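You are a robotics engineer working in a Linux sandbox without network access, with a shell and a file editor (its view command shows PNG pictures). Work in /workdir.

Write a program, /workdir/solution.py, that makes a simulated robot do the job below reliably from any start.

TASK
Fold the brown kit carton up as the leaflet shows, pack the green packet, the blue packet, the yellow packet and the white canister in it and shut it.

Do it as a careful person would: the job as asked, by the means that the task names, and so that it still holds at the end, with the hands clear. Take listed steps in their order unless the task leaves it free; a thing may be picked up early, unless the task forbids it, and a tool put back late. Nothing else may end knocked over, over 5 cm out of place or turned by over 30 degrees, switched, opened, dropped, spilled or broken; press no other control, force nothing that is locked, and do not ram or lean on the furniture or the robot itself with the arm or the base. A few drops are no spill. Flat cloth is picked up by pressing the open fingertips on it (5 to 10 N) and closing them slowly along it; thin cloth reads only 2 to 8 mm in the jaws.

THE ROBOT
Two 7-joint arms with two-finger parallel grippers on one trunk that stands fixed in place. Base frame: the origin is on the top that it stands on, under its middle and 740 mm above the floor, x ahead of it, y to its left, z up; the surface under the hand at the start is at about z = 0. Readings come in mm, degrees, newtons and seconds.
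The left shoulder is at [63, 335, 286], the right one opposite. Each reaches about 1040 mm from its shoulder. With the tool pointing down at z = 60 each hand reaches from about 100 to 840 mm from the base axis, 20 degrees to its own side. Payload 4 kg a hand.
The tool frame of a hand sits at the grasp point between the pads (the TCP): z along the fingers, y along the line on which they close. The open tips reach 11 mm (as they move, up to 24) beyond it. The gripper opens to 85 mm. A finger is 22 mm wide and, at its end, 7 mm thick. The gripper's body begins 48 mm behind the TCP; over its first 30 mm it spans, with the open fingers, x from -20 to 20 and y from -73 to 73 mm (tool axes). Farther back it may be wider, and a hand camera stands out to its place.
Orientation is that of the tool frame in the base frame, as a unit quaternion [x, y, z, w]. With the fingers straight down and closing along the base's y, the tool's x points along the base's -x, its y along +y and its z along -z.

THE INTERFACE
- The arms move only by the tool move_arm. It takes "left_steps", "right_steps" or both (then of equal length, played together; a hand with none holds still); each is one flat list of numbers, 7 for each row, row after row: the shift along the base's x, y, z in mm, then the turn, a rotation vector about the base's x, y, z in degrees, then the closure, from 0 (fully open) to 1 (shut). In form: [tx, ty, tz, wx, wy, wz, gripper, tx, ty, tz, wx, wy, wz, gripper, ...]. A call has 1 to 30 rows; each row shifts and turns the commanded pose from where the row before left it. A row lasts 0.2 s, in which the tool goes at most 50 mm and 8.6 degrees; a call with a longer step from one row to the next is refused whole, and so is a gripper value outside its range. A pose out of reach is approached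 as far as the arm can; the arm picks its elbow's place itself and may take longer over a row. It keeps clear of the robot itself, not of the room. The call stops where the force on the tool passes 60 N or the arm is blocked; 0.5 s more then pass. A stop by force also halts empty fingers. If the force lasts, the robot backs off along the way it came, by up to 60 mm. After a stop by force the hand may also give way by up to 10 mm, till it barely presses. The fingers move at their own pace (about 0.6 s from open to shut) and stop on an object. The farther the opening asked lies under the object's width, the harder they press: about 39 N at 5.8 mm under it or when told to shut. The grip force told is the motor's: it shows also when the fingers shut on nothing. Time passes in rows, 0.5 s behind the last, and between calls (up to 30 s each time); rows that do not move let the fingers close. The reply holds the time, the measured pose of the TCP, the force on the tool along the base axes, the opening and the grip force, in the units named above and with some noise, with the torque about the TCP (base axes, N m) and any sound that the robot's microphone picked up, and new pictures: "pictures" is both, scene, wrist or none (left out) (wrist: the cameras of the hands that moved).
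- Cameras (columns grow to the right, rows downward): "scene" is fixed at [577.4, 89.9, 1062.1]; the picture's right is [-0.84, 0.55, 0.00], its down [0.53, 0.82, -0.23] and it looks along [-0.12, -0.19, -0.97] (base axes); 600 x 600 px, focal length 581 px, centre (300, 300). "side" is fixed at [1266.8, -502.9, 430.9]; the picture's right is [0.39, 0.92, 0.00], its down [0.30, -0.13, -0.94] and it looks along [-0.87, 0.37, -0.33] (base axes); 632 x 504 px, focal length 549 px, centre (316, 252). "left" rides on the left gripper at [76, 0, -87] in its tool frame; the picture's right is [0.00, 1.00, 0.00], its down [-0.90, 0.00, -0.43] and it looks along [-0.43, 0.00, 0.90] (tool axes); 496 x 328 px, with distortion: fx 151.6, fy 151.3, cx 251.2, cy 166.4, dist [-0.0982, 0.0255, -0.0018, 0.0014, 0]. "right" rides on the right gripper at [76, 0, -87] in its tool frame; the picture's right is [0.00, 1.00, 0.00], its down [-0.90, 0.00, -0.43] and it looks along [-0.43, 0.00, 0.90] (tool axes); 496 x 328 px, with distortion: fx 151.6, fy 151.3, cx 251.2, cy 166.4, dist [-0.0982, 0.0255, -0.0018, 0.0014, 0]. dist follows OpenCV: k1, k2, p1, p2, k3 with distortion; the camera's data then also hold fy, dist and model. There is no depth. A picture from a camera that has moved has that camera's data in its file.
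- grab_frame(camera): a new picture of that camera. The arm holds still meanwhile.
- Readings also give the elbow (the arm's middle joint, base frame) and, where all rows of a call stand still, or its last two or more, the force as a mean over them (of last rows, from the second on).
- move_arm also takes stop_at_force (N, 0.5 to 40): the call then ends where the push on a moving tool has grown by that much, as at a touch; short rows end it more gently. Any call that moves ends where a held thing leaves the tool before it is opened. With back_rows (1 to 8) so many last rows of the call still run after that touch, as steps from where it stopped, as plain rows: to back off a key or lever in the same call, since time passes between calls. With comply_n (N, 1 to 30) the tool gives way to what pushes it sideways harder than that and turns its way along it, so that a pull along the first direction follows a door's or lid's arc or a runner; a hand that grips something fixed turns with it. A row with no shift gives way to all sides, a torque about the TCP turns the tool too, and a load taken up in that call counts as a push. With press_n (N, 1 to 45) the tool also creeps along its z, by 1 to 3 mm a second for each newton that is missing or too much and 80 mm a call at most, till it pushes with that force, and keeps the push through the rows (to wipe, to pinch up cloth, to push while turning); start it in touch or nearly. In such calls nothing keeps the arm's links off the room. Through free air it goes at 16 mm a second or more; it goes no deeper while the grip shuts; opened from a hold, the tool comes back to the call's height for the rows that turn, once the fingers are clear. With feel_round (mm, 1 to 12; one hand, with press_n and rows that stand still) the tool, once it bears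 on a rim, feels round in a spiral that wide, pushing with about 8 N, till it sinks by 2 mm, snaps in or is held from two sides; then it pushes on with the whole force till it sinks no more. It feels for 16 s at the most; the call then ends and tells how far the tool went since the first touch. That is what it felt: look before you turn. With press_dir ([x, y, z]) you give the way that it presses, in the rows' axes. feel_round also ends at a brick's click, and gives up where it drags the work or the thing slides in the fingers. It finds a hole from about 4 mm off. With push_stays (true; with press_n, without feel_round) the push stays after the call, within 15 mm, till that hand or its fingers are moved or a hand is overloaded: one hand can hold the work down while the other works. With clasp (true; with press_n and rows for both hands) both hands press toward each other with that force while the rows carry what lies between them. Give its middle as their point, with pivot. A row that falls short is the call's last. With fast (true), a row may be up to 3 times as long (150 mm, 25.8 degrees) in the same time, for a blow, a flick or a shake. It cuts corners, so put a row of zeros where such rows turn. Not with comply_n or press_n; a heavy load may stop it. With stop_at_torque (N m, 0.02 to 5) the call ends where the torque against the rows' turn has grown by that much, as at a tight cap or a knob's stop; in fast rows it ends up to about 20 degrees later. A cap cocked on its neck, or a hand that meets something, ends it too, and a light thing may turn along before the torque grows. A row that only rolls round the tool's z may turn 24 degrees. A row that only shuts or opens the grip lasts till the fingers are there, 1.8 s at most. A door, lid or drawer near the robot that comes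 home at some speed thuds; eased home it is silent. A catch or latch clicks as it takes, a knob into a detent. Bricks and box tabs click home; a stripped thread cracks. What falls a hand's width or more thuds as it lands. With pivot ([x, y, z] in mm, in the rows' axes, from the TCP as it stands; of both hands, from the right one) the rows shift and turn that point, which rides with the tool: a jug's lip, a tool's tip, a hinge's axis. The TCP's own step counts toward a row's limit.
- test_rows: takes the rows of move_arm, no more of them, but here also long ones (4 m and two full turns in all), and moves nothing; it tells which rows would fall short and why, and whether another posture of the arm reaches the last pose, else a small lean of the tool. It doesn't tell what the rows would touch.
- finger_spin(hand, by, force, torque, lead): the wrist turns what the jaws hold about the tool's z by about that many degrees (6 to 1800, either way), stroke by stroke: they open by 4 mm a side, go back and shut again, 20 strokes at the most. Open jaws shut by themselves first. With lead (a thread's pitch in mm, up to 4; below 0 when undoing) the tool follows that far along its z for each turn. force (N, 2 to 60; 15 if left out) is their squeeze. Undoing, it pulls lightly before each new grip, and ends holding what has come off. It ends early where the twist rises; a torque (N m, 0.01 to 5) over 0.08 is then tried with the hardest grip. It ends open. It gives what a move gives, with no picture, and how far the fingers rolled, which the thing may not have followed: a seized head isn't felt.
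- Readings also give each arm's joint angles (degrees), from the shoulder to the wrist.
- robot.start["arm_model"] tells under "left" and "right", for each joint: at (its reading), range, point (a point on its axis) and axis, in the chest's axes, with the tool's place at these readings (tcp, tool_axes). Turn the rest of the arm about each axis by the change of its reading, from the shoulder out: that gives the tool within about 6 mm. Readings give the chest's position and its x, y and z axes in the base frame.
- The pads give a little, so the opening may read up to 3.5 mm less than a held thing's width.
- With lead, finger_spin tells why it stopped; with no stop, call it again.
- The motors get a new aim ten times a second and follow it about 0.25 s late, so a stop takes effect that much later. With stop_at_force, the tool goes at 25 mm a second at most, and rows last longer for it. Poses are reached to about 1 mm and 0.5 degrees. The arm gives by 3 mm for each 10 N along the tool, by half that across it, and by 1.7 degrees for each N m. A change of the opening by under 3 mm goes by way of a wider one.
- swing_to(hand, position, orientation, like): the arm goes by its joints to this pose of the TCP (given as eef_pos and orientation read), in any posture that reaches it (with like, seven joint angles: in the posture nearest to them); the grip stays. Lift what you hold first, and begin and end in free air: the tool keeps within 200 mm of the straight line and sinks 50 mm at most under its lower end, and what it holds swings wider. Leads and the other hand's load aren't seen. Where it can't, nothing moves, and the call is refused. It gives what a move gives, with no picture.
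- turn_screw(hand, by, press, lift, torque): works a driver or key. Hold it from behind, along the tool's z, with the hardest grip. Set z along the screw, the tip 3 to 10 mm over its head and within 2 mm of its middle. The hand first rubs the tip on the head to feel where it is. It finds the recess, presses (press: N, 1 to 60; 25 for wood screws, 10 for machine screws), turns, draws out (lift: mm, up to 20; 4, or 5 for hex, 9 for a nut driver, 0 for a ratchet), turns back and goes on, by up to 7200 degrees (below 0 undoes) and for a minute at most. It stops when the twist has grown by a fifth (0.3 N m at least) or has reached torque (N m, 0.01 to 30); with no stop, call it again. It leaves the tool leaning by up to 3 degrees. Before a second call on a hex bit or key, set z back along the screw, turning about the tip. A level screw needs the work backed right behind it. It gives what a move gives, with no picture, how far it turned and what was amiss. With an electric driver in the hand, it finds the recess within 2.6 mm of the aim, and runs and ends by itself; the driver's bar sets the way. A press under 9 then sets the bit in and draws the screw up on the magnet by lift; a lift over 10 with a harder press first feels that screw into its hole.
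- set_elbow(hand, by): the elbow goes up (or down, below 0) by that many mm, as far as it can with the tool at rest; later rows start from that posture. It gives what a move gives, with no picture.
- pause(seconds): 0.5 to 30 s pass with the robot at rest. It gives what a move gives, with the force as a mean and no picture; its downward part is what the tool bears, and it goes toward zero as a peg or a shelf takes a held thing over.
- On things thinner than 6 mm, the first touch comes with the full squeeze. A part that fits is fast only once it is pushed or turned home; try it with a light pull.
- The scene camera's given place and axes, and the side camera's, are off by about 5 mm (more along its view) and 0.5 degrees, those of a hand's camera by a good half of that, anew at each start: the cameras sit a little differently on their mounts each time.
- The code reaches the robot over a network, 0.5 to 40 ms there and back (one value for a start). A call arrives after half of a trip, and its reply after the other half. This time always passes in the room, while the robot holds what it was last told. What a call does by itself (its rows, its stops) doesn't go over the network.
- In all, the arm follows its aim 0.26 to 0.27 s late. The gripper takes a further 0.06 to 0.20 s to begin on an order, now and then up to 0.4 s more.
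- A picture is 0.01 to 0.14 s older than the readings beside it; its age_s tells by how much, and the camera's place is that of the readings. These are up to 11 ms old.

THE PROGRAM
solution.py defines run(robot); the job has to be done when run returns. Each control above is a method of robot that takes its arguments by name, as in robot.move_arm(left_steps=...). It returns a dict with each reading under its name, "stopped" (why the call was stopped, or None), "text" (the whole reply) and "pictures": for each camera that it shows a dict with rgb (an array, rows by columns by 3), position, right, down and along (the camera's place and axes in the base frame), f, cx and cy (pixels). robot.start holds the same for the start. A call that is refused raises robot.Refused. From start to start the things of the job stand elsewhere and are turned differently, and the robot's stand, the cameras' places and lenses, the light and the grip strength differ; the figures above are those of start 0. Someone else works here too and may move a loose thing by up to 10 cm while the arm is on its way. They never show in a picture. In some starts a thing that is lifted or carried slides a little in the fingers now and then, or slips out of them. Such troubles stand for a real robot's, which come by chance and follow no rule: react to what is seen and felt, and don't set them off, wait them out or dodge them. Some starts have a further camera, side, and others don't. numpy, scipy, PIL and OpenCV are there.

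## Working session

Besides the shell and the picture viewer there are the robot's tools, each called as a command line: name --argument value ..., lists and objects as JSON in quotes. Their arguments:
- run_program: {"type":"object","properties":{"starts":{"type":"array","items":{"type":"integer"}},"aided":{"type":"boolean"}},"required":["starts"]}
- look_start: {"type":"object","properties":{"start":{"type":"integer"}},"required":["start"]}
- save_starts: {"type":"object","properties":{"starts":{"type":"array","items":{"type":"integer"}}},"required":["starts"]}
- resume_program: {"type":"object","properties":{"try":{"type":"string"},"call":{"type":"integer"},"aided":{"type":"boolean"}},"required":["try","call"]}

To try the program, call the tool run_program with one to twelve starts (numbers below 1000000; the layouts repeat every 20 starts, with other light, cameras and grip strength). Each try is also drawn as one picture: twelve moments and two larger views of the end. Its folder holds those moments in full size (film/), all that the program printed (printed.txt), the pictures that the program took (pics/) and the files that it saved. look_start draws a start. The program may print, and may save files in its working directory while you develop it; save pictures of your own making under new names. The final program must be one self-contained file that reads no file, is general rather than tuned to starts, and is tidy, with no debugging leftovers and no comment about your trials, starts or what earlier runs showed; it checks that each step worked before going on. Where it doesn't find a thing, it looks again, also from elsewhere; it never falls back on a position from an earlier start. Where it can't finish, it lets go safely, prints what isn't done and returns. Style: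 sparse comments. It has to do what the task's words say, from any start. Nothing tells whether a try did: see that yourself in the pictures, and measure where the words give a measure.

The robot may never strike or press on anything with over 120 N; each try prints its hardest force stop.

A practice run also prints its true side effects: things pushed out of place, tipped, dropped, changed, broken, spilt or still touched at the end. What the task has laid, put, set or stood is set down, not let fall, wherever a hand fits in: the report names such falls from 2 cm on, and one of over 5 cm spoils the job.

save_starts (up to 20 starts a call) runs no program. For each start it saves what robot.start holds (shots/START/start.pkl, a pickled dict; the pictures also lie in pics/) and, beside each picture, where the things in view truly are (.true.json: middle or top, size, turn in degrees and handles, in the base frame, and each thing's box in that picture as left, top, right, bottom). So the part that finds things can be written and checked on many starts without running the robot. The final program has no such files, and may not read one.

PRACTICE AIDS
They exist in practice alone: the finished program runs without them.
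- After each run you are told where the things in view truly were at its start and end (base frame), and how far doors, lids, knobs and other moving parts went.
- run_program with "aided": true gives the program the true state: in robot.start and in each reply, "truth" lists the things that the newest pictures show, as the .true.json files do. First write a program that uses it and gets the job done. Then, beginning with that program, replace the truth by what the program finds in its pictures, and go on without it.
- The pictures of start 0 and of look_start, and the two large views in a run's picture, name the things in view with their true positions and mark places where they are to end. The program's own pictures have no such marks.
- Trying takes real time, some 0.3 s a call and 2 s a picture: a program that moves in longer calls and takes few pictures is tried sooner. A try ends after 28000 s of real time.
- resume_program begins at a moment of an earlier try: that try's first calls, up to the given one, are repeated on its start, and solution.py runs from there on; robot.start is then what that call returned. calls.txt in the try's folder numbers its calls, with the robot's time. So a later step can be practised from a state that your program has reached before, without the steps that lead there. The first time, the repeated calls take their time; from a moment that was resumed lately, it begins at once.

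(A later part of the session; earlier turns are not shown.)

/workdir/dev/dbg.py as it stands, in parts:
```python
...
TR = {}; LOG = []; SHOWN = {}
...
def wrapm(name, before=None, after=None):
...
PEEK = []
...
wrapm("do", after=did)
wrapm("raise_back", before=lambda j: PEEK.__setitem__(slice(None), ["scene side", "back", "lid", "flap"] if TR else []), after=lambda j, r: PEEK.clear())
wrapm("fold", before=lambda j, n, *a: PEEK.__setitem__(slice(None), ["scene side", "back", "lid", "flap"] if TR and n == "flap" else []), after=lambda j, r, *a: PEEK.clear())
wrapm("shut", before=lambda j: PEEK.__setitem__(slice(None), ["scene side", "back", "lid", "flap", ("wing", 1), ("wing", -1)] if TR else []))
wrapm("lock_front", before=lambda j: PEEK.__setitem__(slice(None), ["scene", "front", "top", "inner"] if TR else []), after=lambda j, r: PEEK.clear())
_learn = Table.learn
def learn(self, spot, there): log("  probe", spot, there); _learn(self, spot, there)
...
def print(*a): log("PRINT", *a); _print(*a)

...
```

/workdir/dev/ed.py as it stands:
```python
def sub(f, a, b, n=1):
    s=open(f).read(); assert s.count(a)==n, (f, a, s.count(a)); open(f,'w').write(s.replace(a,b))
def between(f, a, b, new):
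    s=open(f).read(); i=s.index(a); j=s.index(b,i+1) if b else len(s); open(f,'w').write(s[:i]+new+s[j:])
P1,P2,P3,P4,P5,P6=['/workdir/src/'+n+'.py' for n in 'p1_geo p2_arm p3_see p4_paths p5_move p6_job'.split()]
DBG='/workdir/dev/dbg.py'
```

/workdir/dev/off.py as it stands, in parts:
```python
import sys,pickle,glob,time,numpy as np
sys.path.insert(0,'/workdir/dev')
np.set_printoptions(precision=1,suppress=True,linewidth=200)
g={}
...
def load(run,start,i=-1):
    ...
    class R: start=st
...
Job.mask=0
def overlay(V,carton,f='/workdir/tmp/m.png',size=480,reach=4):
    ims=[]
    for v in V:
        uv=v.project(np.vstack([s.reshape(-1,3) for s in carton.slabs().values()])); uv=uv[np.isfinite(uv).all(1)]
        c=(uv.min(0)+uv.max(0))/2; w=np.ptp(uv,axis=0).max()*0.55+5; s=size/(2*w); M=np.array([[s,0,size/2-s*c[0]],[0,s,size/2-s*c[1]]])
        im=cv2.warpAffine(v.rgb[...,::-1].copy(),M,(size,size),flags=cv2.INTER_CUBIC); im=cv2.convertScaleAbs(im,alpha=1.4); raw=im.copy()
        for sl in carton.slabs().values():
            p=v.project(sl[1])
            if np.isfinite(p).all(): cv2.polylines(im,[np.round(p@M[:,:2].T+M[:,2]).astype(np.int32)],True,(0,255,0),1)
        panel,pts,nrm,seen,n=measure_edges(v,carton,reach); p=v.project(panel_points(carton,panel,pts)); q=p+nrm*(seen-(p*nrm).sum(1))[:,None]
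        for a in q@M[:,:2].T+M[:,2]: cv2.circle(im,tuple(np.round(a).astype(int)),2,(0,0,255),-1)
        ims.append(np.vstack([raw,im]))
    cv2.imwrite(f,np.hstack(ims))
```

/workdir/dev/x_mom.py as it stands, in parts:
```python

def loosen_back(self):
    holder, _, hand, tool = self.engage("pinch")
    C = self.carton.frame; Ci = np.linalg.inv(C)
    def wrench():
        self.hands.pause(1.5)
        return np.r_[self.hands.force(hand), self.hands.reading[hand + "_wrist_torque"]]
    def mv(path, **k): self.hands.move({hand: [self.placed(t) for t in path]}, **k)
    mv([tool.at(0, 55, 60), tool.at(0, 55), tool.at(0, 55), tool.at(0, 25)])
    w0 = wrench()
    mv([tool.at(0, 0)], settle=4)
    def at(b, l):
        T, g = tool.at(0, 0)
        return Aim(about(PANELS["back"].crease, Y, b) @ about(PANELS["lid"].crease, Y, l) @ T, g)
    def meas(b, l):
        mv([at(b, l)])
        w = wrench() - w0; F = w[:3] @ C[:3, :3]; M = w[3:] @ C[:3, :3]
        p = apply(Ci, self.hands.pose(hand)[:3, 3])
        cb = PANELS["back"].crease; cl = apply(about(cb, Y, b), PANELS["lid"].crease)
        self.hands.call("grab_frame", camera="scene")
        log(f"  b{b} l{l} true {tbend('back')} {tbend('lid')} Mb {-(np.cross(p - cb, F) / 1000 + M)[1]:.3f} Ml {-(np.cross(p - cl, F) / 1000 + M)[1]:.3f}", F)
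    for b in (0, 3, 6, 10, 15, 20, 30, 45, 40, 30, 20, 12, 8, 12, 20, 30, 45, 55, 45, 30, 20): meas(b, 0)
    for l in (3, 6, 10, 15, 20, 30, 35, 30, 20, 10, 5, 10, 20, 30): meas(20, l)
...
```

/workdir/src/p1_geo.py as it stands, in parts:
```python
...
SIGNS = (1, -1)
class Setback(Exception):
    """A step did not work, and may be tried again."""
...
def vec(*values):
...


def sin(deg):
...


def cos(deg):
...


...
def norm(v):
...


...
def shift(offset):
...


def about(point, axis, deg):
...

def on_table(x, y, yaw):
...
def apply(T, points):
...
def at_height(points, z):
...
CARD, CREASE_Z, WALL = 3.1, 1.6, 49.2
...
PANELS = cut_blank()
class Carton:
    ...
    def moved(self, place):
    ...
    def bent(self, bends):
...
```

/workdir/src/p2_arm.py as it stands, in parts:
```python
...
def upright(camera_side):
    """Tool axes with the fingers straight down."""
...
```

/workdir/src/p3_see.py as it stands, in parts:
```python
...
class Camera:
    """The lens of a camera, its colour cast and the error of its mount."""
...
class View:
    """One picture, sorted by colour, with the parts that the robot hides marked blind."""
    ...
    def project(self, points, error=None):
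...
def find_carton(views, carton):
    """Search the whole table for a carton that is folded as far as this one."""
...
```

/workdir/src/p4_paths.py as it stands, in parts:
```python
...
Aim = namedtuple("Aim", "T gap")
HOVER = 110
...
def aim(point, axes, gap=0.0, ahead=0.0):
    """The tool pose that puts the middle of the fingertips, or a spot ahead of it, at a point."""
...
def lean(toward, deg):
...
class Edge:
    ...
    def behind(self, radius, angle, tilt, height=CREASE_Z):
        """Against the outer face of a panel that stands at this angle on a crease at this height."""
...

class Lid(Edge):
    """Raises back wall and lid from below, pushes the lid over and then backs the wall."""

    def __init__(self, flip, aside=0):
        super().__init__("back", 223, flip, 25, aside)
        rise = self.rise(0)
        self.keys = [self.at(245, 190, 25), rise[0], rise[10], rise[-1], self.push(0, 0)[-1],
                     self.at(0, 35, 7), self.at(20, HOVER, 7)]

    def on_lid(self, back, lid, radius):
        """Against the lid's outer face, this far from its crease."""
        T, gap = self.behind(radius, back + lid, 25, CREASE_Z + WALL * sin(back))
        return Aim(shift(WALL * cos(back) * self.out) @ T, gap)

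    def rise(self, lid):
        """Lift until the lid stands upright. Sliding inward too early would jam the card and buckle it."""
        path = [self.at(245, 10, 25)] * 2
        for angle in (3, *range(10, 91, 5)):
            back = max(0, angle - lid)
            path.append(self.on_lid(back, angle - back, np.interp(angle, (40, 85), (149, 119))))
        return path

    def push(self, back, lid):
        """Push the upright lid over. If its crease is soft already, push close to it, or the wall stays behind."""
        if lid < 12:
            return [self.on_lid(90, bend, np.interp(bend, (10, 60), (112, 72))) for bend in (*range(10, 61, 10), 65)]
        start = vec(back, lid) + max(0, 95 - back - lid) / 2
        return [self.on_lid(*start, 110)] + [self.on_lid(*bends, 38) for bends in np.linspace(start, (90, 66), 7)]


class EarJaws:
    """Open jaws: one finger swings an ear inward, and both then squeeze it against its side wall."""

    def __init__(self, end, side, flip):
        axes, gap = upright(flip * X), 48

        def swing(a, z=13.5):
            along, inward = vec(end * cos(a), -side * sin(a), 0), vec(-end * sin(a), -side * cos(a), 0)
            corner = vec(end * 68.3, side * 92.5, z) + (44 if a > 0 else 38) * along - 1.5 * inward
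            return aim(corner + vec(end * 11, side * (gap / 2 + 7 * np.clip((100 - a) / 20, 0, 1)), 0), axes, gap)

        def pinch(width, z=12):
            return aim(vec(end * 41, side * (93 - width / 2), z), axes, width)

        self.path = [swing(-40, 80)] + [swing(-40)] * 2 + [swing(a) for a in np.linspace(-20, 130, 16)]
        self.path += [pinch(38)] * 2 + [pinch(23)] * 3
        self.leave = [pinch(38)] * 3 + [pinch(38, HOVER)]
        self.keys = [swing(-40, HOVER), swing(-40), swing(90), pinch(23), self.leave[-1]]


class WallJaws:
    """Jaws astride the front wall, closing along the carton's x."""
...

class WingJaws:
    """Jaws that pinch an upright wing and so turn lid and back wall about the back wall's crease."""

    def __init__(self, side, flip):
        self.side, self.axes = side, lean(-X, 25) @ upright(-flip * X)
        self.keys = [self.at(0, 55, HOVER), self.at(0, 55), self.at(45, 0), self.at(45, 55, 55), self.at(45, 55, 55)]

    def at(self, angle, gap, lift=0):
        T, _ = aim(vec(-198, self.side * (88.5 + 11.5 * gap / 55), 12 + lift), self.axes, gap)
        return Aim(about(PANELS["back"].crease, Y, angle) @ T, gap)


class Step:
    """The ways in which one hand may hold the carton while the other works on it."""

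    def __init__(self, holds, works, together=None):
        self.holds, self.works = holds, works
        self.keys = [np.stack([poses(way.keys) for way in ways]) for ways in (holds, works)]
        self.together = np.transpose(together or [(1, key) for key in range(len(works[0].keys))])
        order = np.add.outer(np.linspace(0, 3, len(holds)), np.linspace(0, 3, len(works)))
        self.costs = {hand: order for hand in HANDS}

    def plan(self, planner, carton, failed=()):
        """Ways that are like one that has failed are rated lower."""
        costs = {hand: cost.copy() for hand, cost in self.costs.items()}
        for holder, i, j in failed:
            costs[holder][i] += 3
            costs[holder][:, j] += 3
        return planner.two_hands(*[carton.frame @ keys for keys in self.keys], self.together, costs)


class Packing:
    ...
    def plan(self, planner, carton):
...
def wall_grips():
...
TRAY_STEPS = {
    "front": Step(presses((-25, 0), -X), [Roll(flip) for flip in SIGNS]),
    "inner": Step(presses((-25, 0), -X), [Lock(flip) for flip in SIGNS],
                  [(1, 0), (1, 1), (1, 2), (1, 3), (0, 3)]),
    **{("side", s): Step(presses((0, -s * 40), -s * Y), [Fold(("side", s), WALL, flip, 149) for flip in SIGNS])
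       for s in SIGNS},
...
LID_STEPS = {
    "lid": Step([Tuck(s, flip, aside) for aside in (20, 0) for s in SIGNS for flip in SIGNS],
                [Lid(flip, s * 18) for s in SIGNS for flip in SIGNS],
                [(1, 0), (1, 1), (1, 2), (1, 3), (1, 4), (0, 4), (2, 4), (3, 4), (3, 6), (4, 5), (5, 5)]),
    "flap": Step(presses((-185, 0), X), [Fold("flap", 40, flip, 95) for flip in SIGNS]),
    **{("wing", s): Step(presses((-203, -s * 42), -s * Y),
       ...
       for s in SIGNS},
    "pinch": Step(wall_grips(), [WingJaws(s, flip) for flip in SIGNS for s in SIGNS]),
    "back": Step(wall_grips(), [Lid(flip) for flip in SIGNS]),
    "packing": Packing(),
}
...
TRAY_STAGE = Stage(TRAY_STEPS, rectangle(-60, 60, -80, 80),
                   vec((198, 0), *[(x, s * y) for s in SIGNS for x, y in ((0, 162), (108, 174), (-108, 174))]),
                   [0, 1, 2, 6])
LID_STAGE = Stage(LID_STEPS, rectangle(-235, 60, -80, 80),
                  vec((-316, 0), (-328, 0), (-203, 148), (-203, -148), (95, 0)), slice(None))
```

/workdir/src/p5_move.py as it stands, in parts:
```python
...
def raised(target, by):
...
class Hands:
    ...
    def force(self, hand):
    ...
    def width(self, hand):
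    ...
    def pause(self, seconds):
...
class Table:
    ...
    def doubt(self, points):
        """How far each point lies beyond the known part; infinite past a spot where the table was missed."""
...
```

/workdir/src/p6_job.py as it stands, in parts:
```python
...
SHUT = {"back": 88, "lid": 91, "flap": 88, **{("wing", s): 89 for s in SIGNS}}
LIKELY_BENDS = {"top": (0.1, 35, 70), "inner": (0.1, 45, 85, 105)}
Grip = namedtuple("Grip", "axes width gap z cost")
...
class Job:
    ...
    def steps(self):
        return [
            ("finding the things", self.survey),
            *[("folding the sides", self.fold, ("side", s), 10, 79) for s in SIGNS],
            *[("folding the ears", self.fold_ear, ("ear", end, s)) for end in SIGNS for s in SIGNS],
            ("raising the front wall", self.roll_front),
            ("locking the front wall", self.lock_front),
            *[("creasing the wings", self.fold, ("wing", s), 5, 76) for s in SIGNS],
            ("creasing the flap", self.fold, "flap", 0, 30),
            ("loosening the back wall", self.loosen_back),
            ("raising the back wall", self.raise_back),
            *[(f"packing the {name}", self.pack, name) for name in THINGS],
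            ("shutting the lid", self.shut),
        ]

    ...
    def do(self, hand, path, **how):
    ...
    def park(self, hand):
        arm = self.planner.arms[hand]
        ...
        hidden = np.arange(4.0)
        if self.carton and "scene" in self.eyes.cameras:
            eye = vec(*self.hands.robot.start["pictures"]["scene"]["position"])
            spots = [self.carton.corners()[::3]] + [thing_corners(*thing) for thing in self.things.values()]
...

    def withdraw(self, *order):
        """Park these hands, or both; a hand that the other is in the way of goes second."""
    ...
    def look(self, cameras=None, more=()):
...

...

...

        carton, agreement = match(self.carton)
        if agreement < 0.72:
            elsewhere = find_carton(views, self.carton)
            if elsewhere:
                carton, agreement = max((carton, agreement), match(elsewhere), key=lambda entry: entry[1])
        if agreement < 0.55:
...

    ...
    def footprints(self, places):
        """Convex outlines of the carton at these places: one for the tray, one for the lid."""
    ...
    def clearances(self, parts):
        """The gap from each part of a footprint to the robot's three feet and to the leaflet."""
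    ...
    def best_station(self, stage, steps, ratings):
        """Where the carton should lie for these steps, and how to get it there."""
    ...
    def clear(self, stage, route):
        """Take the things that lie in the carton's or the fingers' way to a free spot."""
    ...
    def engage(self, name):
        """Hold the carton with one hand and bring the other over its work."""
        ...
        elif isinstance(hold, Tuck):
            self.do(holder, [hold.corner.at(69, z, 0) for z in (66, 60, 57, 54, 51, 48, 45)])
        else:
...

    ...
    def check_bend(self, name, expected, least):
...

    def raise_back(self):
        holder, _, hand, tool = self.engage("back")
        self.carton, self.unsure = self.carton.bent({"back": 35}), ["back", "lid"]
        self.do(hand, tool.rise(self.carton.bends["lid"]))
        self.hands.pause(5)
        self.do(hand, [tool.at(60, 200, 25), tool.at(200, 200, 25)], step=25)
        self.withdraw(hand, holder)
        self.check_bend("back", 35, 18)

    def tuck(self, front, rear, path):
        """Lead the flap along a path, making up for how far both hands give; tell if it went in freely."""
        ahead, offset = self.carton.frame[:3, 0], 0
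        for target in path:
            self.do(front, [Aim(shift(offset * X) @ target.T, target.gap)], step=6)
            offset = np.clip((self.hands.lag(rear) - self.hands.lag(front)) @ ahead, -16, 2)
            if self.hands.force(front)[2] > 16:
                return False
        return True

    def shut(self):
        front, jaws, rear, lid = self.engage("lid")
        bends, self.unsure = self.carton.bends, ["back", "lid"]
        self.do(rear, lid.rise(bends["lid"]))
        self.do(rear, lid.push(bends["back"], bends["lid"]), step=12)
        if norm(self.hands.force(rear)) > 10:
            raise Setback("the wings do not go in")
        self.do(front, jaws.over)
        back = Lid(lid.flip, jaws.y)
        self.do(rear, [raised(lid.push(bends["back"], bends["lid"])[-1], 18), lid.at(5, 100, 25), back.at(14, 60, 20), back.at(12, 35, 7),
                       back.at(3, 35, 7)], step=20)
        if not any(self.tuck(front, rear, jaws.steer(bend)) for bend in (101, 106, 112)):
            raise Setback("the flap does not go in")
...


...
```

```bash
cd /workdir; cp -r src src_053; cat > tmp/e1.py <<'EOF'
import sys; sys.path.insert(0,'/workdir/dev')
from ed import *
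between(P4,"class Lid(Edge):","class EarJaws:",'''class Lid(Edge):
    """Shut fingertips behind the lid, so near to its crease that the back wall goes up before the lid bends."""

    def __init__(self, aside):
        super().__init__("back", 223, 1, 25, aside)
        rise = self.rise(30, 0)
        self.keys = [self.at(245, 190, 45), rise[1], rise[3], rise[-1], self.push(0)[-1],
                     self.at(0, 35, 7), self.at(20, HOVER, 7)]

    def on_lid(self, back, lid, rest):
        """Against the lid's outer face. A crease that has some bend at rest is soft, and is pushed closer."""
        radius, tilt = np.interp(rest, (5, 30), (62, 36)), np.interp(back + lid, (45, 90), (45, 25))
        T, gap = self.behind(radius, back + lid, tilt, CREASE_Z + WALL * sin(back))
        return Aim(shift(WALL * cos(back) * self.out) @ T, gap)

    def rise(self, back, rest):
        path = [self.on_lid(angle, rest + 0.2 * max(0, angle - back), rest) for angle in np.linspace(back - 15, 90, 16)]
        lean_in = path[0].T[:3, 2]
        return [self.at(245, 100, 45), Aim(shift(-70 * lean_in - 20 * X) @ path[0].T, 0), *path]

    def push(self, rest):
        return [self.on_lid(90, bend, rest) for bend in np.linspace(min(rest + 15, 66), 66, 7)]


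''')
between(P4,"class WingJaws:","class Step:",'''class WingJaws:
    """Jaws that pinch an upright wing and so turn lid and back wall about the back wall's crease."""

    PEAK, REST = 75, 35

    def __init__(self, side, flip):
        self.side, self.axes = side, lean(-X, 35) @ upright(-flip * X)
        self.keys = [self.at(0, 55, HOVER), self.at(0, 55), self.at(self.REST, 0), self.at(self.PEAK, 0),
                     self.at(self.REST, 55, 55)]

    def at(self, angle, gap, lift=0):
        T, _ = aim(vec(-198, self.side * (88.5 + 11.5 * gap / 55), 14 + lift), self.axes, gap)
        return Aim(about(PANELS["back"].crease, Y, angle) @ T, gap)


''')
sub(P4,"[Lid(flip, s * 18) for s in SIGNS for flip in SIGNS]","[Lid(s * 18) for s in SIGNS]")
sub(P4,'''    "pinch": Step(wall_grips(), [WingJaws(s, flip) for flip in SIGNS for s in SIGNS]),
    "back": Step(wall_grips(), [Lid(flip) for flip in SIGNS]),
''','''    "back": Step([WallJaws(flip, s * 30, s * aside) for aside in (15, 30) for s in SIGNS for flip in SIGNS],
                 [WingJaws(s, flip) for flip in SIGNS for s in SIGNS]),
''')
EOF
python3 tmp/e1.py; cat > tmp/t1.py <<'EOF'
import sys; sys.path.insert(0,'/workdir/dev')
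from off import *
W=g['WingJaws']
def mk(peak,l0):
    class V(W):
        PEAK=peak
        def __init__(s,side,flip):
            s.side,s.axes=side,lean(-X,l0)@upright(-flip*X)
            s.keys=[s.at(0,55,HOVER),s.at(0,55),s.at(35,0),s.at(peak,0),s.at(35,55,55)]
    return Step(LID_STEPS['back'].holds,[V(s,f) for f in SIGNS for s in SIGNS])
S={(p,l):mk(p,l) for p in (65,75,90) for l in (25,35,45)}
for run,st in ((51,0),(51,1),(51,10),(51,17),(51,18),(53,101),(53,102),(53,103),(53,106),(53,107),(53,110),(53,117)):
    j=load(run,st,12); print(st,j.carton.place.round(),'lid %.0f'%LID_STEPS['lid'].plan(j.planner,j.carton)[0].score,*['%d/%d:%.0f'%(*k,s.plan(j.planner,j.carton)[0].score) for k,s in S.items()])
EOF
python3 tmp/t1.py
```

```text
0 [ 418. -143.  -90.] lid 23 65/25:12 65/35:8 65/45:22 75/25:-3 75/35:6 75/45:6 90/25:-5 90/35:-6 90/45:-5
1 [384.  61. 134.] lid 4 65/25:27 65/35:27 65/45:27 75/25:27 75/35:27 75/45:27 90/25:25 90/35:25 90/45:27
10 [528. -21.  73.] lid 26 65/25:8 65/35:13 65/45:13 75/25:-74 75/35:2 75/45:13 90/25:-18 90/35:-6 90/45:-53
17 [ 308. -302. -105.] lid 26 65/25:-6 65/35:-12 65/45:21 75/25:-25 75/35:-21 75/45:-15 90/25:-12 90/35:-63 90/45:-24
18 [ 416. -184.  -90.] lid 25 65/25:8 65/35:10 65/45:19 75/25:-18 75/35:2 75/45:6 90/25:-99 90/35:-99 90/45:-99
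101 [383.  63. 134.] lid 3 65/25:27 65/35:27 65/45:27 75/25:27 75/35:27 75/45:27 90/25:25 90/35:25 90/45:27
102 [ 345. -225. -104.] lid 26 65/25:6 65/35:21 65/45:20 75/25:-6 75/35:-15 75/45:19 90/25:-88 90/35:-99 90/45:-9
103 [413. -99. 270.] lid 23 65/25:9 65/35:13 65/45:23 75/25:6 75/35:3 75/45:13 90/25:-21 90/35:-7 90/45:2
106 [ 415. -100.  -90.] lid 23 65/25:9 65/35:13 65/45:23 75/25:6 75/35:3 75/45:13 90/25:-22 90/35:-7 90/45:3
107 [418. 102.  90.] lid 21 65/25:9 65/35:13 65/45:21 75/25:7 75/35:5 75/45:13 90/25:-21 90/35:-6 90/45:4
110 [520. -21.  75.] lid 25 65/25:11 65/35:13 65/45:13 75/25:-49 75/35:3 75/45:13 90/25:-5 90/35:-3 90/45:-53
117 [ 307. -259. -105.] lid 26 65/25:-25 65/35:16 65/45:15 75/25:-36 75/35:-24 75/45:-3 90/25:-42 90/35:-42 90/45:-31
```

```bash
cd /workdir; cat > tmp/e2.py <<'EOF'
import sys; sys.path.insert(0,'/workdir/dev')
from ed import *
sub(P4,"PEAK, REST = 75, 35","PEAK, REST = 70, 35")
sub(P4,'''    def __init__(self, side, flip):
        self.side, self.axes = side, lean(-X, 35) @ upright(-flip * X)''','''    def __init__(self, side, tilt):
        self.side, self.axes = side, lean(-X, tilt) @ upright(X)''')
sub(P4,"[WingJaws(s, flip) for flip in SIGNS for s in SIGNS]","[WingJaws(s, tilt) for tilt in (45, 33) for s in SIGNS]")
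sub(P4,"self.side * (88.5 + 11.5 * gap / 55), 14 + lift)","self.side * (88.5 + 11.5 * gap / 55), 15 + lift)")
EOF
python3 tmp/e2.py; cat > tmp/t2.py <<'EOF'
import sys; sys.path.insert(0,'/workdir/dev')
from off import *
for run,st in ((51,0),(51,1),(51,10),(51,17),(51,18),(53,102),(53,103),(53,106),(53,107),(53,117)):
    j=load(run,st,9); R={}; t=time.time()
    try:
        p,w=j.best_station(LID_STAGE,list(LID_STEPS),R); print(st,j.carton.place.round(),p,{str(k[0])[:9]:round(v) for k,v in R.items() if k[1:]==tuple(p)},'%.0fs'%(time.time()-t))
    except GiveUp as e: print(st,e)
EOF
python3 tmp/t2.py
```

```text
0 [427. -65.  28.] [ 375. -140. -120.] {'lid': 26, 'back': 26, "('wing', ": 23, 'flap': 27, 'packing': 29} 9s
1 [477. -15.  54.] [ 375. -140. -120.] {'back': 26, 'lid': 26, "('wing', ": 26, 'flap': 27, 'packing': 29} 8s
10 [ 476. -126.  182.] [515. -60.  75.] {"('wing', ": 28, 'lid': 26, 'back': 26, 'flap': 28, 'packing': 30} 8s
17 [ 448. -276.    2.] [ 305. -300. -135.] {'lid': 23, "('wing', ": 26, 'back': 23, 'flap': 27, 'packing': 21} 4s
18 [438. -85.  37.] [ 375. -180. -120.] {'lid': 26, "('wing', ": 27, 'back': 26, 'flap': 27, 'packing': 29} 7s
102 [393. -96.  55.] [ 305. -220. -120.] {'back': 24, 'lid': 26, "('wing', ": 25, 'flap': 27, 'packing': 29} 6s
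103 [409.  -2. 344.] [ 305. -220. -120.] {'back': 24, "('wing', ": 25, 'lid': 26, 'flap': 27, 'packing': 29} 7s
106 [403. -16.  15.] [375. 140. 120.] {'lid': 27, "('wing', ": 23, 'back': 26, 'flap': 26, 'packing': 29} 9s
107 [405.  25.   6.] [340. 180. 120.] {'lid': 27, "('wing', ": 27, 'back': 26, 'flap': 26, 'packing': 29} 11s
117 [ 443. -247.    7.] [ 305. -260. -120.] {'back': 23, "('wing', ": 27, 'lid': 26, 'packing': 29, 'flap': 27} 7s
```

```bash
cd /workdir; cat > tmp/e3.py <<'EOF'
import sys; sys.path.insert(0,'/workdir/dev')
from ed import *
between(P6,"    def loosen_back(self):","    def tuck(self",'''    def raise_back(self):
        holder, _, hand, tool = self.engage("back")
        start, self.unsure = self.carton.bends["back"], ["back"]
        self.do(hand, [tool.at(start, 55, 60), tool.at(start, 55), tool.at(start, 55), tool.at(start, 25)])
        self.do(hand, [tool.at(start, 0)], settle=4)
        if not 1 < self.hands.width(hand) < 7:
            raise Setback("the jaws did not get the wing")
        self.do(hand, [tool.at(angle, 0) for angle in np.linspace(start, tool.PEAK, 16)])
        self.hands.pause(5)
        self.do(hand, [tool.at(angle, 0) for angle in np.linspace(tool.PEAK, tool.REST, 8)])
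        self.do(hand, [tool.at(tool.REST, 55)], settle=3)
        self.do(hand, [tool.at(tool.REST, 55, 55)])
        self.carton = self.carton.bent({"back": 30})
        self.withdraw(hand, holder)
        self.check_bend("back", 30, 20)

''')
between(P6,"    def shut(self):","        if not any(self.tuck(",'''    def shut(self):
        front, jaws, rear, lid = self.engage("lid")
        path, self.unsure = lid.path(self.carton.bends["back"], self.carton.bends["lid"]), ["back", "lid", "flap"]
        for first in range(0, len(path), 5):
            self.do(rear, path[first:first + 5], step=20, settle=1)
            if norm(self.hands.force(rear)) > 11 or self.hands.force(front)[2] < 4:
                raise Setback("the lid does not go over freely")
        self.do(front, jaws.over)
        back = Lid(jaws.y)
        self.do(rear, [raised(path[-1], 18), lid.at(5, 100, 25), back.at(14, 60, 20), back.at(12, 35, 7),
                       back.at(3, 35, 7)], step=20)
''')
sub(P6,'''            ("loosening the back wall", self.loosen_back),\n''','')
sub(P6,"for z in (66, 60, 57, 54, 51, 48, 45)]","for z in (66, *range(60, 42, -3), 43)]")
sub(P6,'''"inner": (0.1, 45, 85, 105)}''','''"inner": (0.1, 45, 85, 105), "flap": (50, 88)}''')
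sub(P6,'''        if agreement < 0.72:
            elsewhere = find_carton(views, self.carton)
            if elsewhere:
''','''        for bends in [{}] + [dict.fromkeys(self.unsure, bend) for bend in (15, 45) if self.unsure]:
            elsewhere = agreement < 0.72 and find_carton(views, self.carton.bent(bends))
            if elsewhere:
''')
between(P4,"        rise = self.rise(30, 0)","class EarJaws:",'''        path = self.path(30, 0)
        self.keys = [self.at(245, 190, 45), path[1], path[2], path[-8], path[-1], self.at(0, 35, 7), self.at(20, HOVER, 7)]

    def path(self, back, rest):
        """From these bends of back wall and lid until the wings are in. A lid that keeps a bend is pushed lower."""
        radius = np.interp(rest, (5, 30), (62, 36))
        bends = [(angle, rest + 0.2 * max(0, angle - back)) for angle in np.linspace(max(12, back - 15), 90, 16)]
        bends += [(90, bend) for bend in np.linspace(min(bends[-1][1], 60), 67, 8)[1:]]
        path = []
        for wall, lid in bends:
            T, _ = self.behind(radius, wall + lid, np.interp(wall + lid, (45, 90), (45, 25)), CREASE_Z + WALL * sin(wall))
            path.append(Aim(shift(WALL * cos(wall) * self.out) @ T, 0))
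        return [self.at(245, 100, 45), Aim(shift(20 * self.out) @ path[0].T @ shift(-70 * Z), 0), *path]


''')
sub(DBG,'''wrapm("raise_back", before=lambda j: PEEK.__setitem__(slice(None), ["scene side", "back", "lid", "flap"] if TR else []), after=lambda j, r: PEEK.clear())
wrapm("fold", before=lambda j, n, *a: PEEK.__setitem__(slice(None), ["scene side", "back", "lid", "flap"] if TR and n == "flap" else []), after=lambda j, r, *a: PEEK.clear())
''','''wrapm("raise_back", before=lambda j: PEEK.__setitem__(slice(None), ["scene side", "back", "lid"] if TR else []), after=lambda j, r: PEEK.clear())
''')
sub(DBG,'''wrapm("lock_front", before=lambda j: PEEK.__setitem__(slice(None), ["scene", "front", "top", "inner"] if TR else []), after=lambda j, r: PEEK.clear())
''','')
EOF
python3 tmp/e3.py; cat > tmp/t3.py <<'EOF'
import sys; sys.path.insert(0,'/workdir/dev')
from off import *
for t in Lid(0).path(31,0)+Lid(0).path(45,35)[:4]: print(apply(t.T,vec(11*-1,0,24)), t.T[:3,2])
j=load(53,104,1); print(j.carton.place, j.table.known.round().tolist(), j.planner.leaflet[:2,3], j.things)
j.table.learn(vec(572.5,17.9),False); j.table.learn(vec(572.5,-62.1),False); j.table.learn(vec(537.5,-62.1),False); print(j.table.brinks)
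for yaw in (329,344,0,15,314):
  print('yaw',yaw)
  for y in range(-300,301,40):
    row=[]
    for x in range(305,520,35):
        p=vec(x,y,yaw); d=j.table.doubt(apply(on_table(*p),at_height(TRAY_STAGE.support,0))).max()
        c=j.clearances(j.footprints([p])[0])[TRAY_STAGE.clear].min()
        s=min(st.plan(j.planner,j.carton.moved(p))[0].score for st in TRAY_STEPS.values()) if c>20 else -999
        row.append('%4.0f/%4.0f'%(s,d))
    print(y,*row)
EOF
python3 tmp/t3.py
```

```text
[-316.7    0.   100.2] [ 0.7  0.  -0.7]
[-248.5    0.    80.5] [ 0.7  0.  -0.7]
[-179.    0.   31.] [ 0.7  0.  -0.7]
[-176.     0.    40.1] [ 0.7  0.  -0.7]
[-172.4    0.    48.9] [ 0.7  0.  -0.7]
[-167.9    0.    57.4] [ 0.7  0.  -0.7]
[-162.2    0.    66.3] [ 0.7  0.  -0.7]
[-155.6    0.    74.7] [ 0.7  0.  -0.7]
[-148.3    0.    82.4] [ 0.7  0.  -0.7]
[-140.2    0.    89.3] [ 0.7  0.  -0.8]
[-131.5    0.    95.4] [ 0.6  0.  -0.8]
[-122.2    0.   100.7] [ 0.6  0.  -0.8]
[-112.5    0.   105.1] [ 0.5  0.  -0.8]
[-102.5    0.   108.5] [ 0.5  0.  -0.9]
[-92.1   0.  110.9] [ 0.5  0.  -0.9]
[-81.6   0.  112.3] [ 0.4  0.  -0.9]
[-71.    0.  112.6] [ 0.4  0.  -0.9]
[-60.4   0.  112. ] [ 0.4  0.  -0.9]
[-52.1   0.  109.9] [ 0.4  0.  -0.9]
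[-44.2   0.  106.6] [ 0.4  0.  -0.9]
[-36.8   0.  102.4] [ 0.4  0.  -0.9]
[-30.1   0.   97.1] [ 0.4  0.  -0.9]
[-24.2   0.   91. ] [ 0.4  0.  -0.9]
[-19.2   0.   84.1] [ 0.4  0.  -0.9]
[-15.1   0.   76.6] [ 0.4  0.  -0.9]
[-316.7    0.   100.2] [ 0.7  0.  -0.7]
[-192.1    0.   114.9] [ 0.6  0.  -0.8]
[-130.8    0.    58.4] [ 0.6  0.  -0.8]
[-126.7    0.    62.4] [ 0.6  0.  -0.8]
[ 235.7 -229.4  329.1] [[408.0, -233.0], [323.0, -14.0], [284.0, 49.0], [90.0, 360.0], [30.0, 360.0], [-30.0, 30.0], [-58.0, -476.0], [17.0, -828.0], [85.0, -813.0], [313.0, -492.0], [340.0, -446.0]] [ -40. -656.] {'green packet': ('green packet', array([ 309.9, -459.4,   59.8])), 'blue packet': ('blue packet', array([ 175.3, -436.4,  -68.6])), 'yellow packet': ('yellow packet', array([296.3, -18.6, -24.3])), 'white canister': ('white canister', array([271.5,  41.4,   0. ]))}
[(array([572.5,  17.9]), array([0.9, 0.4])), (array([572.5, -62.1]), array([0.9, 0.4])), (array([537.5, -62.1]), array([0.9, 0.4]))]
yaw 329
-300  -41/   0   -8/  32  -99/  66  -99/  99  -99/ 133  -99/ 167  -99/ inf
-260  -39/   0  -10/  27  -26/  61  -28/  95   -8/ 130  -99/ 165  -99/ inf
-220  -27/   9  -16/  41  -24/  74  -15/ 107   -4/ 139  -19/ inf  -22/ inf
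-180  -30/  23  -30/  56  -20/  89  -10/ 121   -2/ 154    0/ inf   -7/ inf
-140  -33/  38  -22/  70  -11/ 103   -5/ 136    3/ inf   11/ inf  -33/ inf
-100  -31/  52  -21/  85  -10/ 117   -1/ 150    9/ inf   16/ inf  -61/ inf
-60  -27/  67  -18/  99   -7/ 132    2/ inf   11/ inf   19/ inf   12/ inf
-20  -20/  81  -12/ 114   -3/ 146    6/ inf   14/ inf   21/ inf    5/ inf
20  -11/ 101   -5/ 131    3/ inf   11/ inf   17/ inf   20/ inf  -99/ inf
60   -2/ 122    3/ 152    9/ inf   16/ inf   23/ inf   16/ inf  -99/ inf
100   -4/ 143    9/ 173   16/ inf   18/ inf   22/ inf  -99/ inf  -99/ inf
140   -2/ 164    7/ inf   11/ inf   12/ inf   17/ inf  -99/ inf  -99/ inf
180   -4/ 185   -2/ inf    6/ inf   10/ inf  -54/ inf  -99/ inf  -99/ inf
220  -15/ inf   -6/ inf   -0/ inf    2/ inf  -74/ inf  -99/ inf  -99/ inf
260  -18/ inf   -8/ inf    1/ inf  -58/ inf  -77/ inf  -99/ inf  -99/ inf
300   -3/ inf   -5/ inf  -46/ inf  -71/ inf  -75/ inf  -88/ inf  -99/ inf
yaw 344
-300  -31/   0  -22/  18  -13/  51   -6/  85  -99/ 118  -99/ 152  -99/ inf
-260  -18/   0  -18/  23  -17/  56   -7/  88    2/ 121  -99/ 155  -99/ inf
-220  -25/   5  -19/  38  -19/  70   -8/ 103    1/ 135    9/ inf  -99/ inf
-180  -13/  19   -4/  52  -17/  85   -7/ 117    2/ 150   11/ inf  -99/ inf
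-140  -16/  34  -23/  67  -14/  99   -4/ 132    4/ inf   12/ inf  -99/ inf
-100  -24/  48  -16/  81   -8/ 114    0/ 146    8/ inf    9/ inf  -99/ inf
-60  -13/  63   -8/  95   -1/ 128    6/ inf   14/ inf   -0/ inf  -99/ inf
-20   -9/  81   -1/ 111    6/ 143   13/ inf   15/ inf  -99/ inf  -99/ inf
20   -4/ 102    4/ 132   12/ 162   20/ inf   10/ inf  -99/ inf  -99/ inf
60   -8/ 123    1/ 153    9/ inf   17/ inf  -99/ inf  -99/ inf  -99/ inf
100  -13/ 144   -3/ 174    6/ inf   12/ inf  -99/ inf  -99/ inf  -99/ inf
140  -15/ 165   -5/ inf    5/ inf   12/ inf    3/ inf  -99/ inf  -99/ inf
180  -15/ 187   -0/ inf    5/ inf   14/ inf    3/ inf  -99/ inf  -99/ inf
220  -13/ inf   -3/ inf    6/ inf   11/ inf    5/ inf  -53/ inf  -99/ inf
260  -13/ inf  -14/ inf   -2/ inf  -20/ inf  -40/ inf  -83/ inf  -99/ inf
300  -10/ inf  -55/ inf  -42/ inf  -38/ inf  -53/ inf  -82/ inf  -99/ inf
yaw 0
-300  -19/   4   -8/  37    1/  70    9/ 104    7/ 137  -99/ 170  -99/ inf
-260  -22/   0  -13/  25   -4/  58    5/  92   14/ 125    1/ 158  -99/ inf
-220  -11/   0  -17/  26   -7/  59    3/  92   12/ 124    4/ 157  -99/ inf
-180  -23/   8  -18/  41   -8/  73    2/ 106   11/ 139   -3/ inf  -99/ inf
-140  -10/  23  -17/  55   -7/  88    3/ 121   12/ 153  -99/ inf  -99/ inf
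-100  -22/  37  -13/  70   -4/ 102    5/ 135    9/ inf  -99/ inf  -99/ inf
-60  -15/  54   -7/  84    1/ 117    9/ 149  -99/ inf  -99/ inf  -99/ inf
-20   -6/  75    0/ 104    7/ 134   11/ inf  -99/ inf  -99/ inf  -99/ inf
20   -7/  95   -0/ 125    7/ 155   11/ inf  -99/ inf  -99/ inf  -99/ inf
60  -15/ 117   -7/ 146    1/ inf    9/ inf  -99/ inf  -99/ inf  -99/ inf
100  -22/ 138  -13/ 167   -4/ inf    5/ inf    9/ inf  -99/ inf  -99/ inf
140  -10/ 159  -17/ 189   -7/ inf    3/ inf   12/ inf  -99/ inf  -99/ inf
180  -23/ 180  -18/ inf   -8/ inf    2/ inf   11/ inf   -3/ inf  -99/ inf
220  -11/ 201  -17/ inf   -7/ inf    3/ inf   12/ inf    5/ inf  -99/ inf
260  -22/ inf  -13/ inf   -4/ inf    5/ inf   13/ inf    2/ inf  -99/ inf
300  -19/ inf   -8/ inf    1/ inf    9/ inf    8/ inf  -99/ inf  -99/ inf
yaw 15
-300  -10/  16  -53/  49  -40/  83  -37/ 116  -50/ 149  -83/ 183  -99/ 216
-260  -14/   4   -7/  37  -20/  70  -18/ 104  -38/ 137  -80/ 170  -99/ inf
-220  -14/   0   -4/  25    6/  58   10/  92    4/ 125   -1/ 158  -99/ inf
-180  -16/   0   -5/  24    4/  57   13/  89    2/ 122  -99/ 155  -99/ inf
-140  -16/   6   -5/  39    4/  71   13/ 104    5/ 137  -99/ inf  -99/ inf
-100  -13/  21   -4/  53    5/  86   12/ 118  -99/ 151  -99/ inf  -99/ inf
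-60   -8/  41    0/  71    9/ 101   13/ 133  -99/ inf  -99/ inf  -99/ inf
-20   -3/  62    5/  92   13/ 122   18/ 151    8/ inf  -99/ inf  -99/ inf
20   -8/  83    0/ 113    6/ 142   13/ inf   11/ inf  -99/ inf  -99/ inf
60  -12/ 104   -8/ 134   -1/ 163    6/ inf   14/ inf  -99/ inf  -99/ inf
100  -24/ 125  -16/ 155   -8/ inf    0/ inf    9/ inf    8/ inf  -99/ inf
140  -15/ 146  -23/ 176  -14/ inf   -4/ inf    5/ inf   11/ inf  -99/ inf
180  -12/ 168  -27/ 197  -17/ inf   -7/ inf    2/ inf   12/ inf  -99/ inf
220  -24/ 189  -18/ inf  -18/ inf   -8/ inf    2/ inf   11/ inf  -99/ inf
260  -15/ 210  -26/ inf  -16/ inf   -6/ inf    3/ inf  -99/ inf  -99/ inf
300  -29/ inf  -21/ inf  -12/ inf   -3/ inf  -99/ inf  -99/ inf  -99/ inf
yaw 314
-300  -44/  13  -66/  46  -50/  80  -28/ 113  -35/ 146  -99/ 180  -99/ inf
-260  -47/   1  -27/  34  -28/  68  -18/ 102  -11/ 137  -51/ 172  -53/ inf
-220  -19/   6  -33/  38  -23/  71  -12/ 104   -3/ 139    6/ inf  -80/ inf
-180  -17/  20  -37/  53  -26/  86  -14/ 118   -4/ 151    5/ inf   -2/ inf
-140  -13/  35  -36/  67  -25/ 100  -15/ 133   -4/ inf    5/ inf   -3/ inf
-100  -42/  49  -30/  82  -21/ 114  -12/ 147   -3/ inf    7/ inf   -1/ inf
-60  -29/  64  -22/  96  -14/ 129   -7/ inf    1/ inf   11/ inf    1/ inf
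-20  -14/  78  -13/ 111   -7/ 143   -0/ inf    7/ inf   14/ inf    6/ inf
20  -11/  94   -1/ 125    1/ inf    7/ inf   13/ inf   19/ inf   24/ inf
60  -27/ 114    8/ 144   10/ inf   15/ inf   21/ inf   24/ inf   24/ inf
100   -7/ 135    4/ 165   13/ inf   22/ inf   24/ inf   26/ inf   24/ inf
140   -4/ 156    1/ inf   10/ inf   20/ inf   24/ inf   24/ inf   22/ inf
180   -9/ 178   -1/ inf    9/ inf   18/ inf   24/ inf   24/ inf   -6/ inf
220  -10/ inf   -1/ inf    9/ inf   18/ inf   24/ inf   20/ inf  -99/ inf
260  -12/ inf    1/ inf   10/ inf   20/ inf   24/ inf  -92/ inf  -99/ inf
300  -43/ inf  -12/ inf    9/ inf   11/ inf  -66/ inf  -99/ inf  -99/ inf
```

View /workdir/runs/053_start104/film.png

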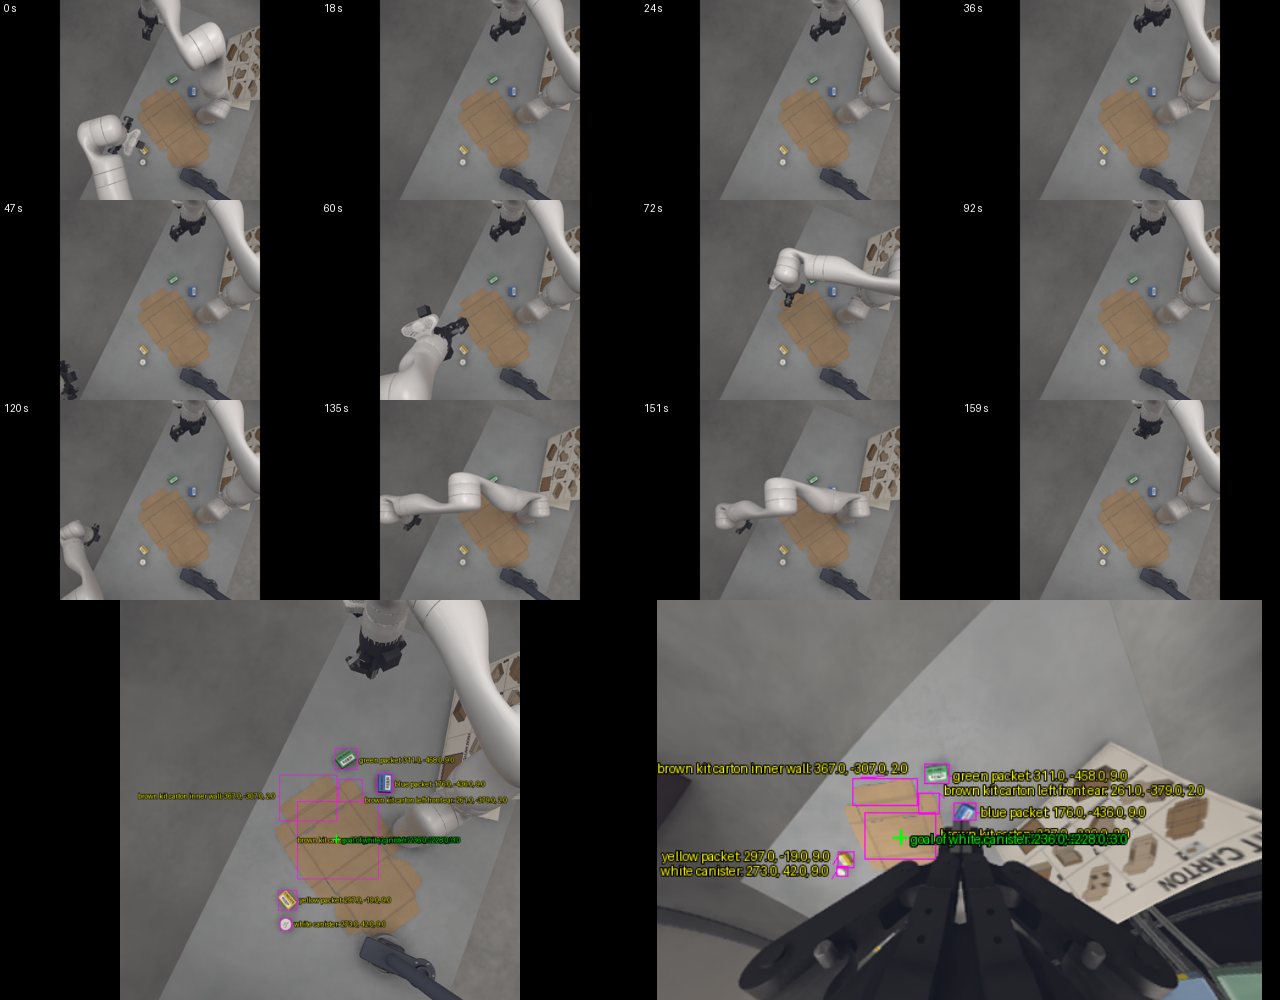

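```bash
cd /workdir; grep -n "def shut" -A8 src/p6_job.py | head -12; cat > tmp/t4.py <<'EOF'
import sys; sys.path.insert(0,'/workdir/dev')
from off import *
ims=[]
for s in range(20):
    st=pickle.load(open(f'/workdir/shots/{s}/start.pkl','rb')); p=st['pictures']['scene']
    v=View(Camera('scene',p),p,np.zeros((1,4)))
    xs=np.arange(800,-100,-3.); ys=np.arange(450,-600,-3.)
    G=np.stack(np.broadcast_arrays(xs[:,None],ys[None,:],0.),-1)
    uv=np.nan_to_num(v.project(G),nan=-9).astype(np.float32)
    im=cv2.remap(cv2.convertScaleAbs(p['rgb'][...,::-1],alpha=1.5),uv,None,cv2.INTER_LINEAR)
    for x in (400,500,600): cv2.line(im,(0,int((800-x)/3)),(12,int((800-x)/3)),(0,255,255),1); cv2.line(im,(140,int((800-x)/3)),(160,int((800-x)/3)),(0,255,255),1); cv2.line(im,(338,int((800-x)/3)),(350,int((800-x)/3)),(0,255,255),1)
    cv2.putText(im,str(s)+('' if 'side' in st['pictures'] else ' noside'),(4,18),0,0.6,(0,255,0),2); ims.append(im)
cv2.imwrite('tmp/m.png',np.vstack([np.hstack(ims[i:i+5]) for i in range(0,20,5)]))
EOF
python3 tmp/t4.py
```

```text
685:    def shut(self):
686-        front, jaws, rear, lid = self.engage("lid")
687-        path, self.unsure = lid.path(self.carton.bends["back"], self.carton.bends["lid"]), ["back", "lid", "flap"]
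688-        for first in range(0, len(path), 5):
689-            self.do(rear, path[first:first + 5], step=20, settle=1)
690-            if norm(self.hands.force(rear)) > 11 or self.hands.force(front)[2] < 4:
691-                raise Setback("the lid does not go over freely")
692-        self.do(front, jaws.over)
693-        back = Lid(jaws.y)
```

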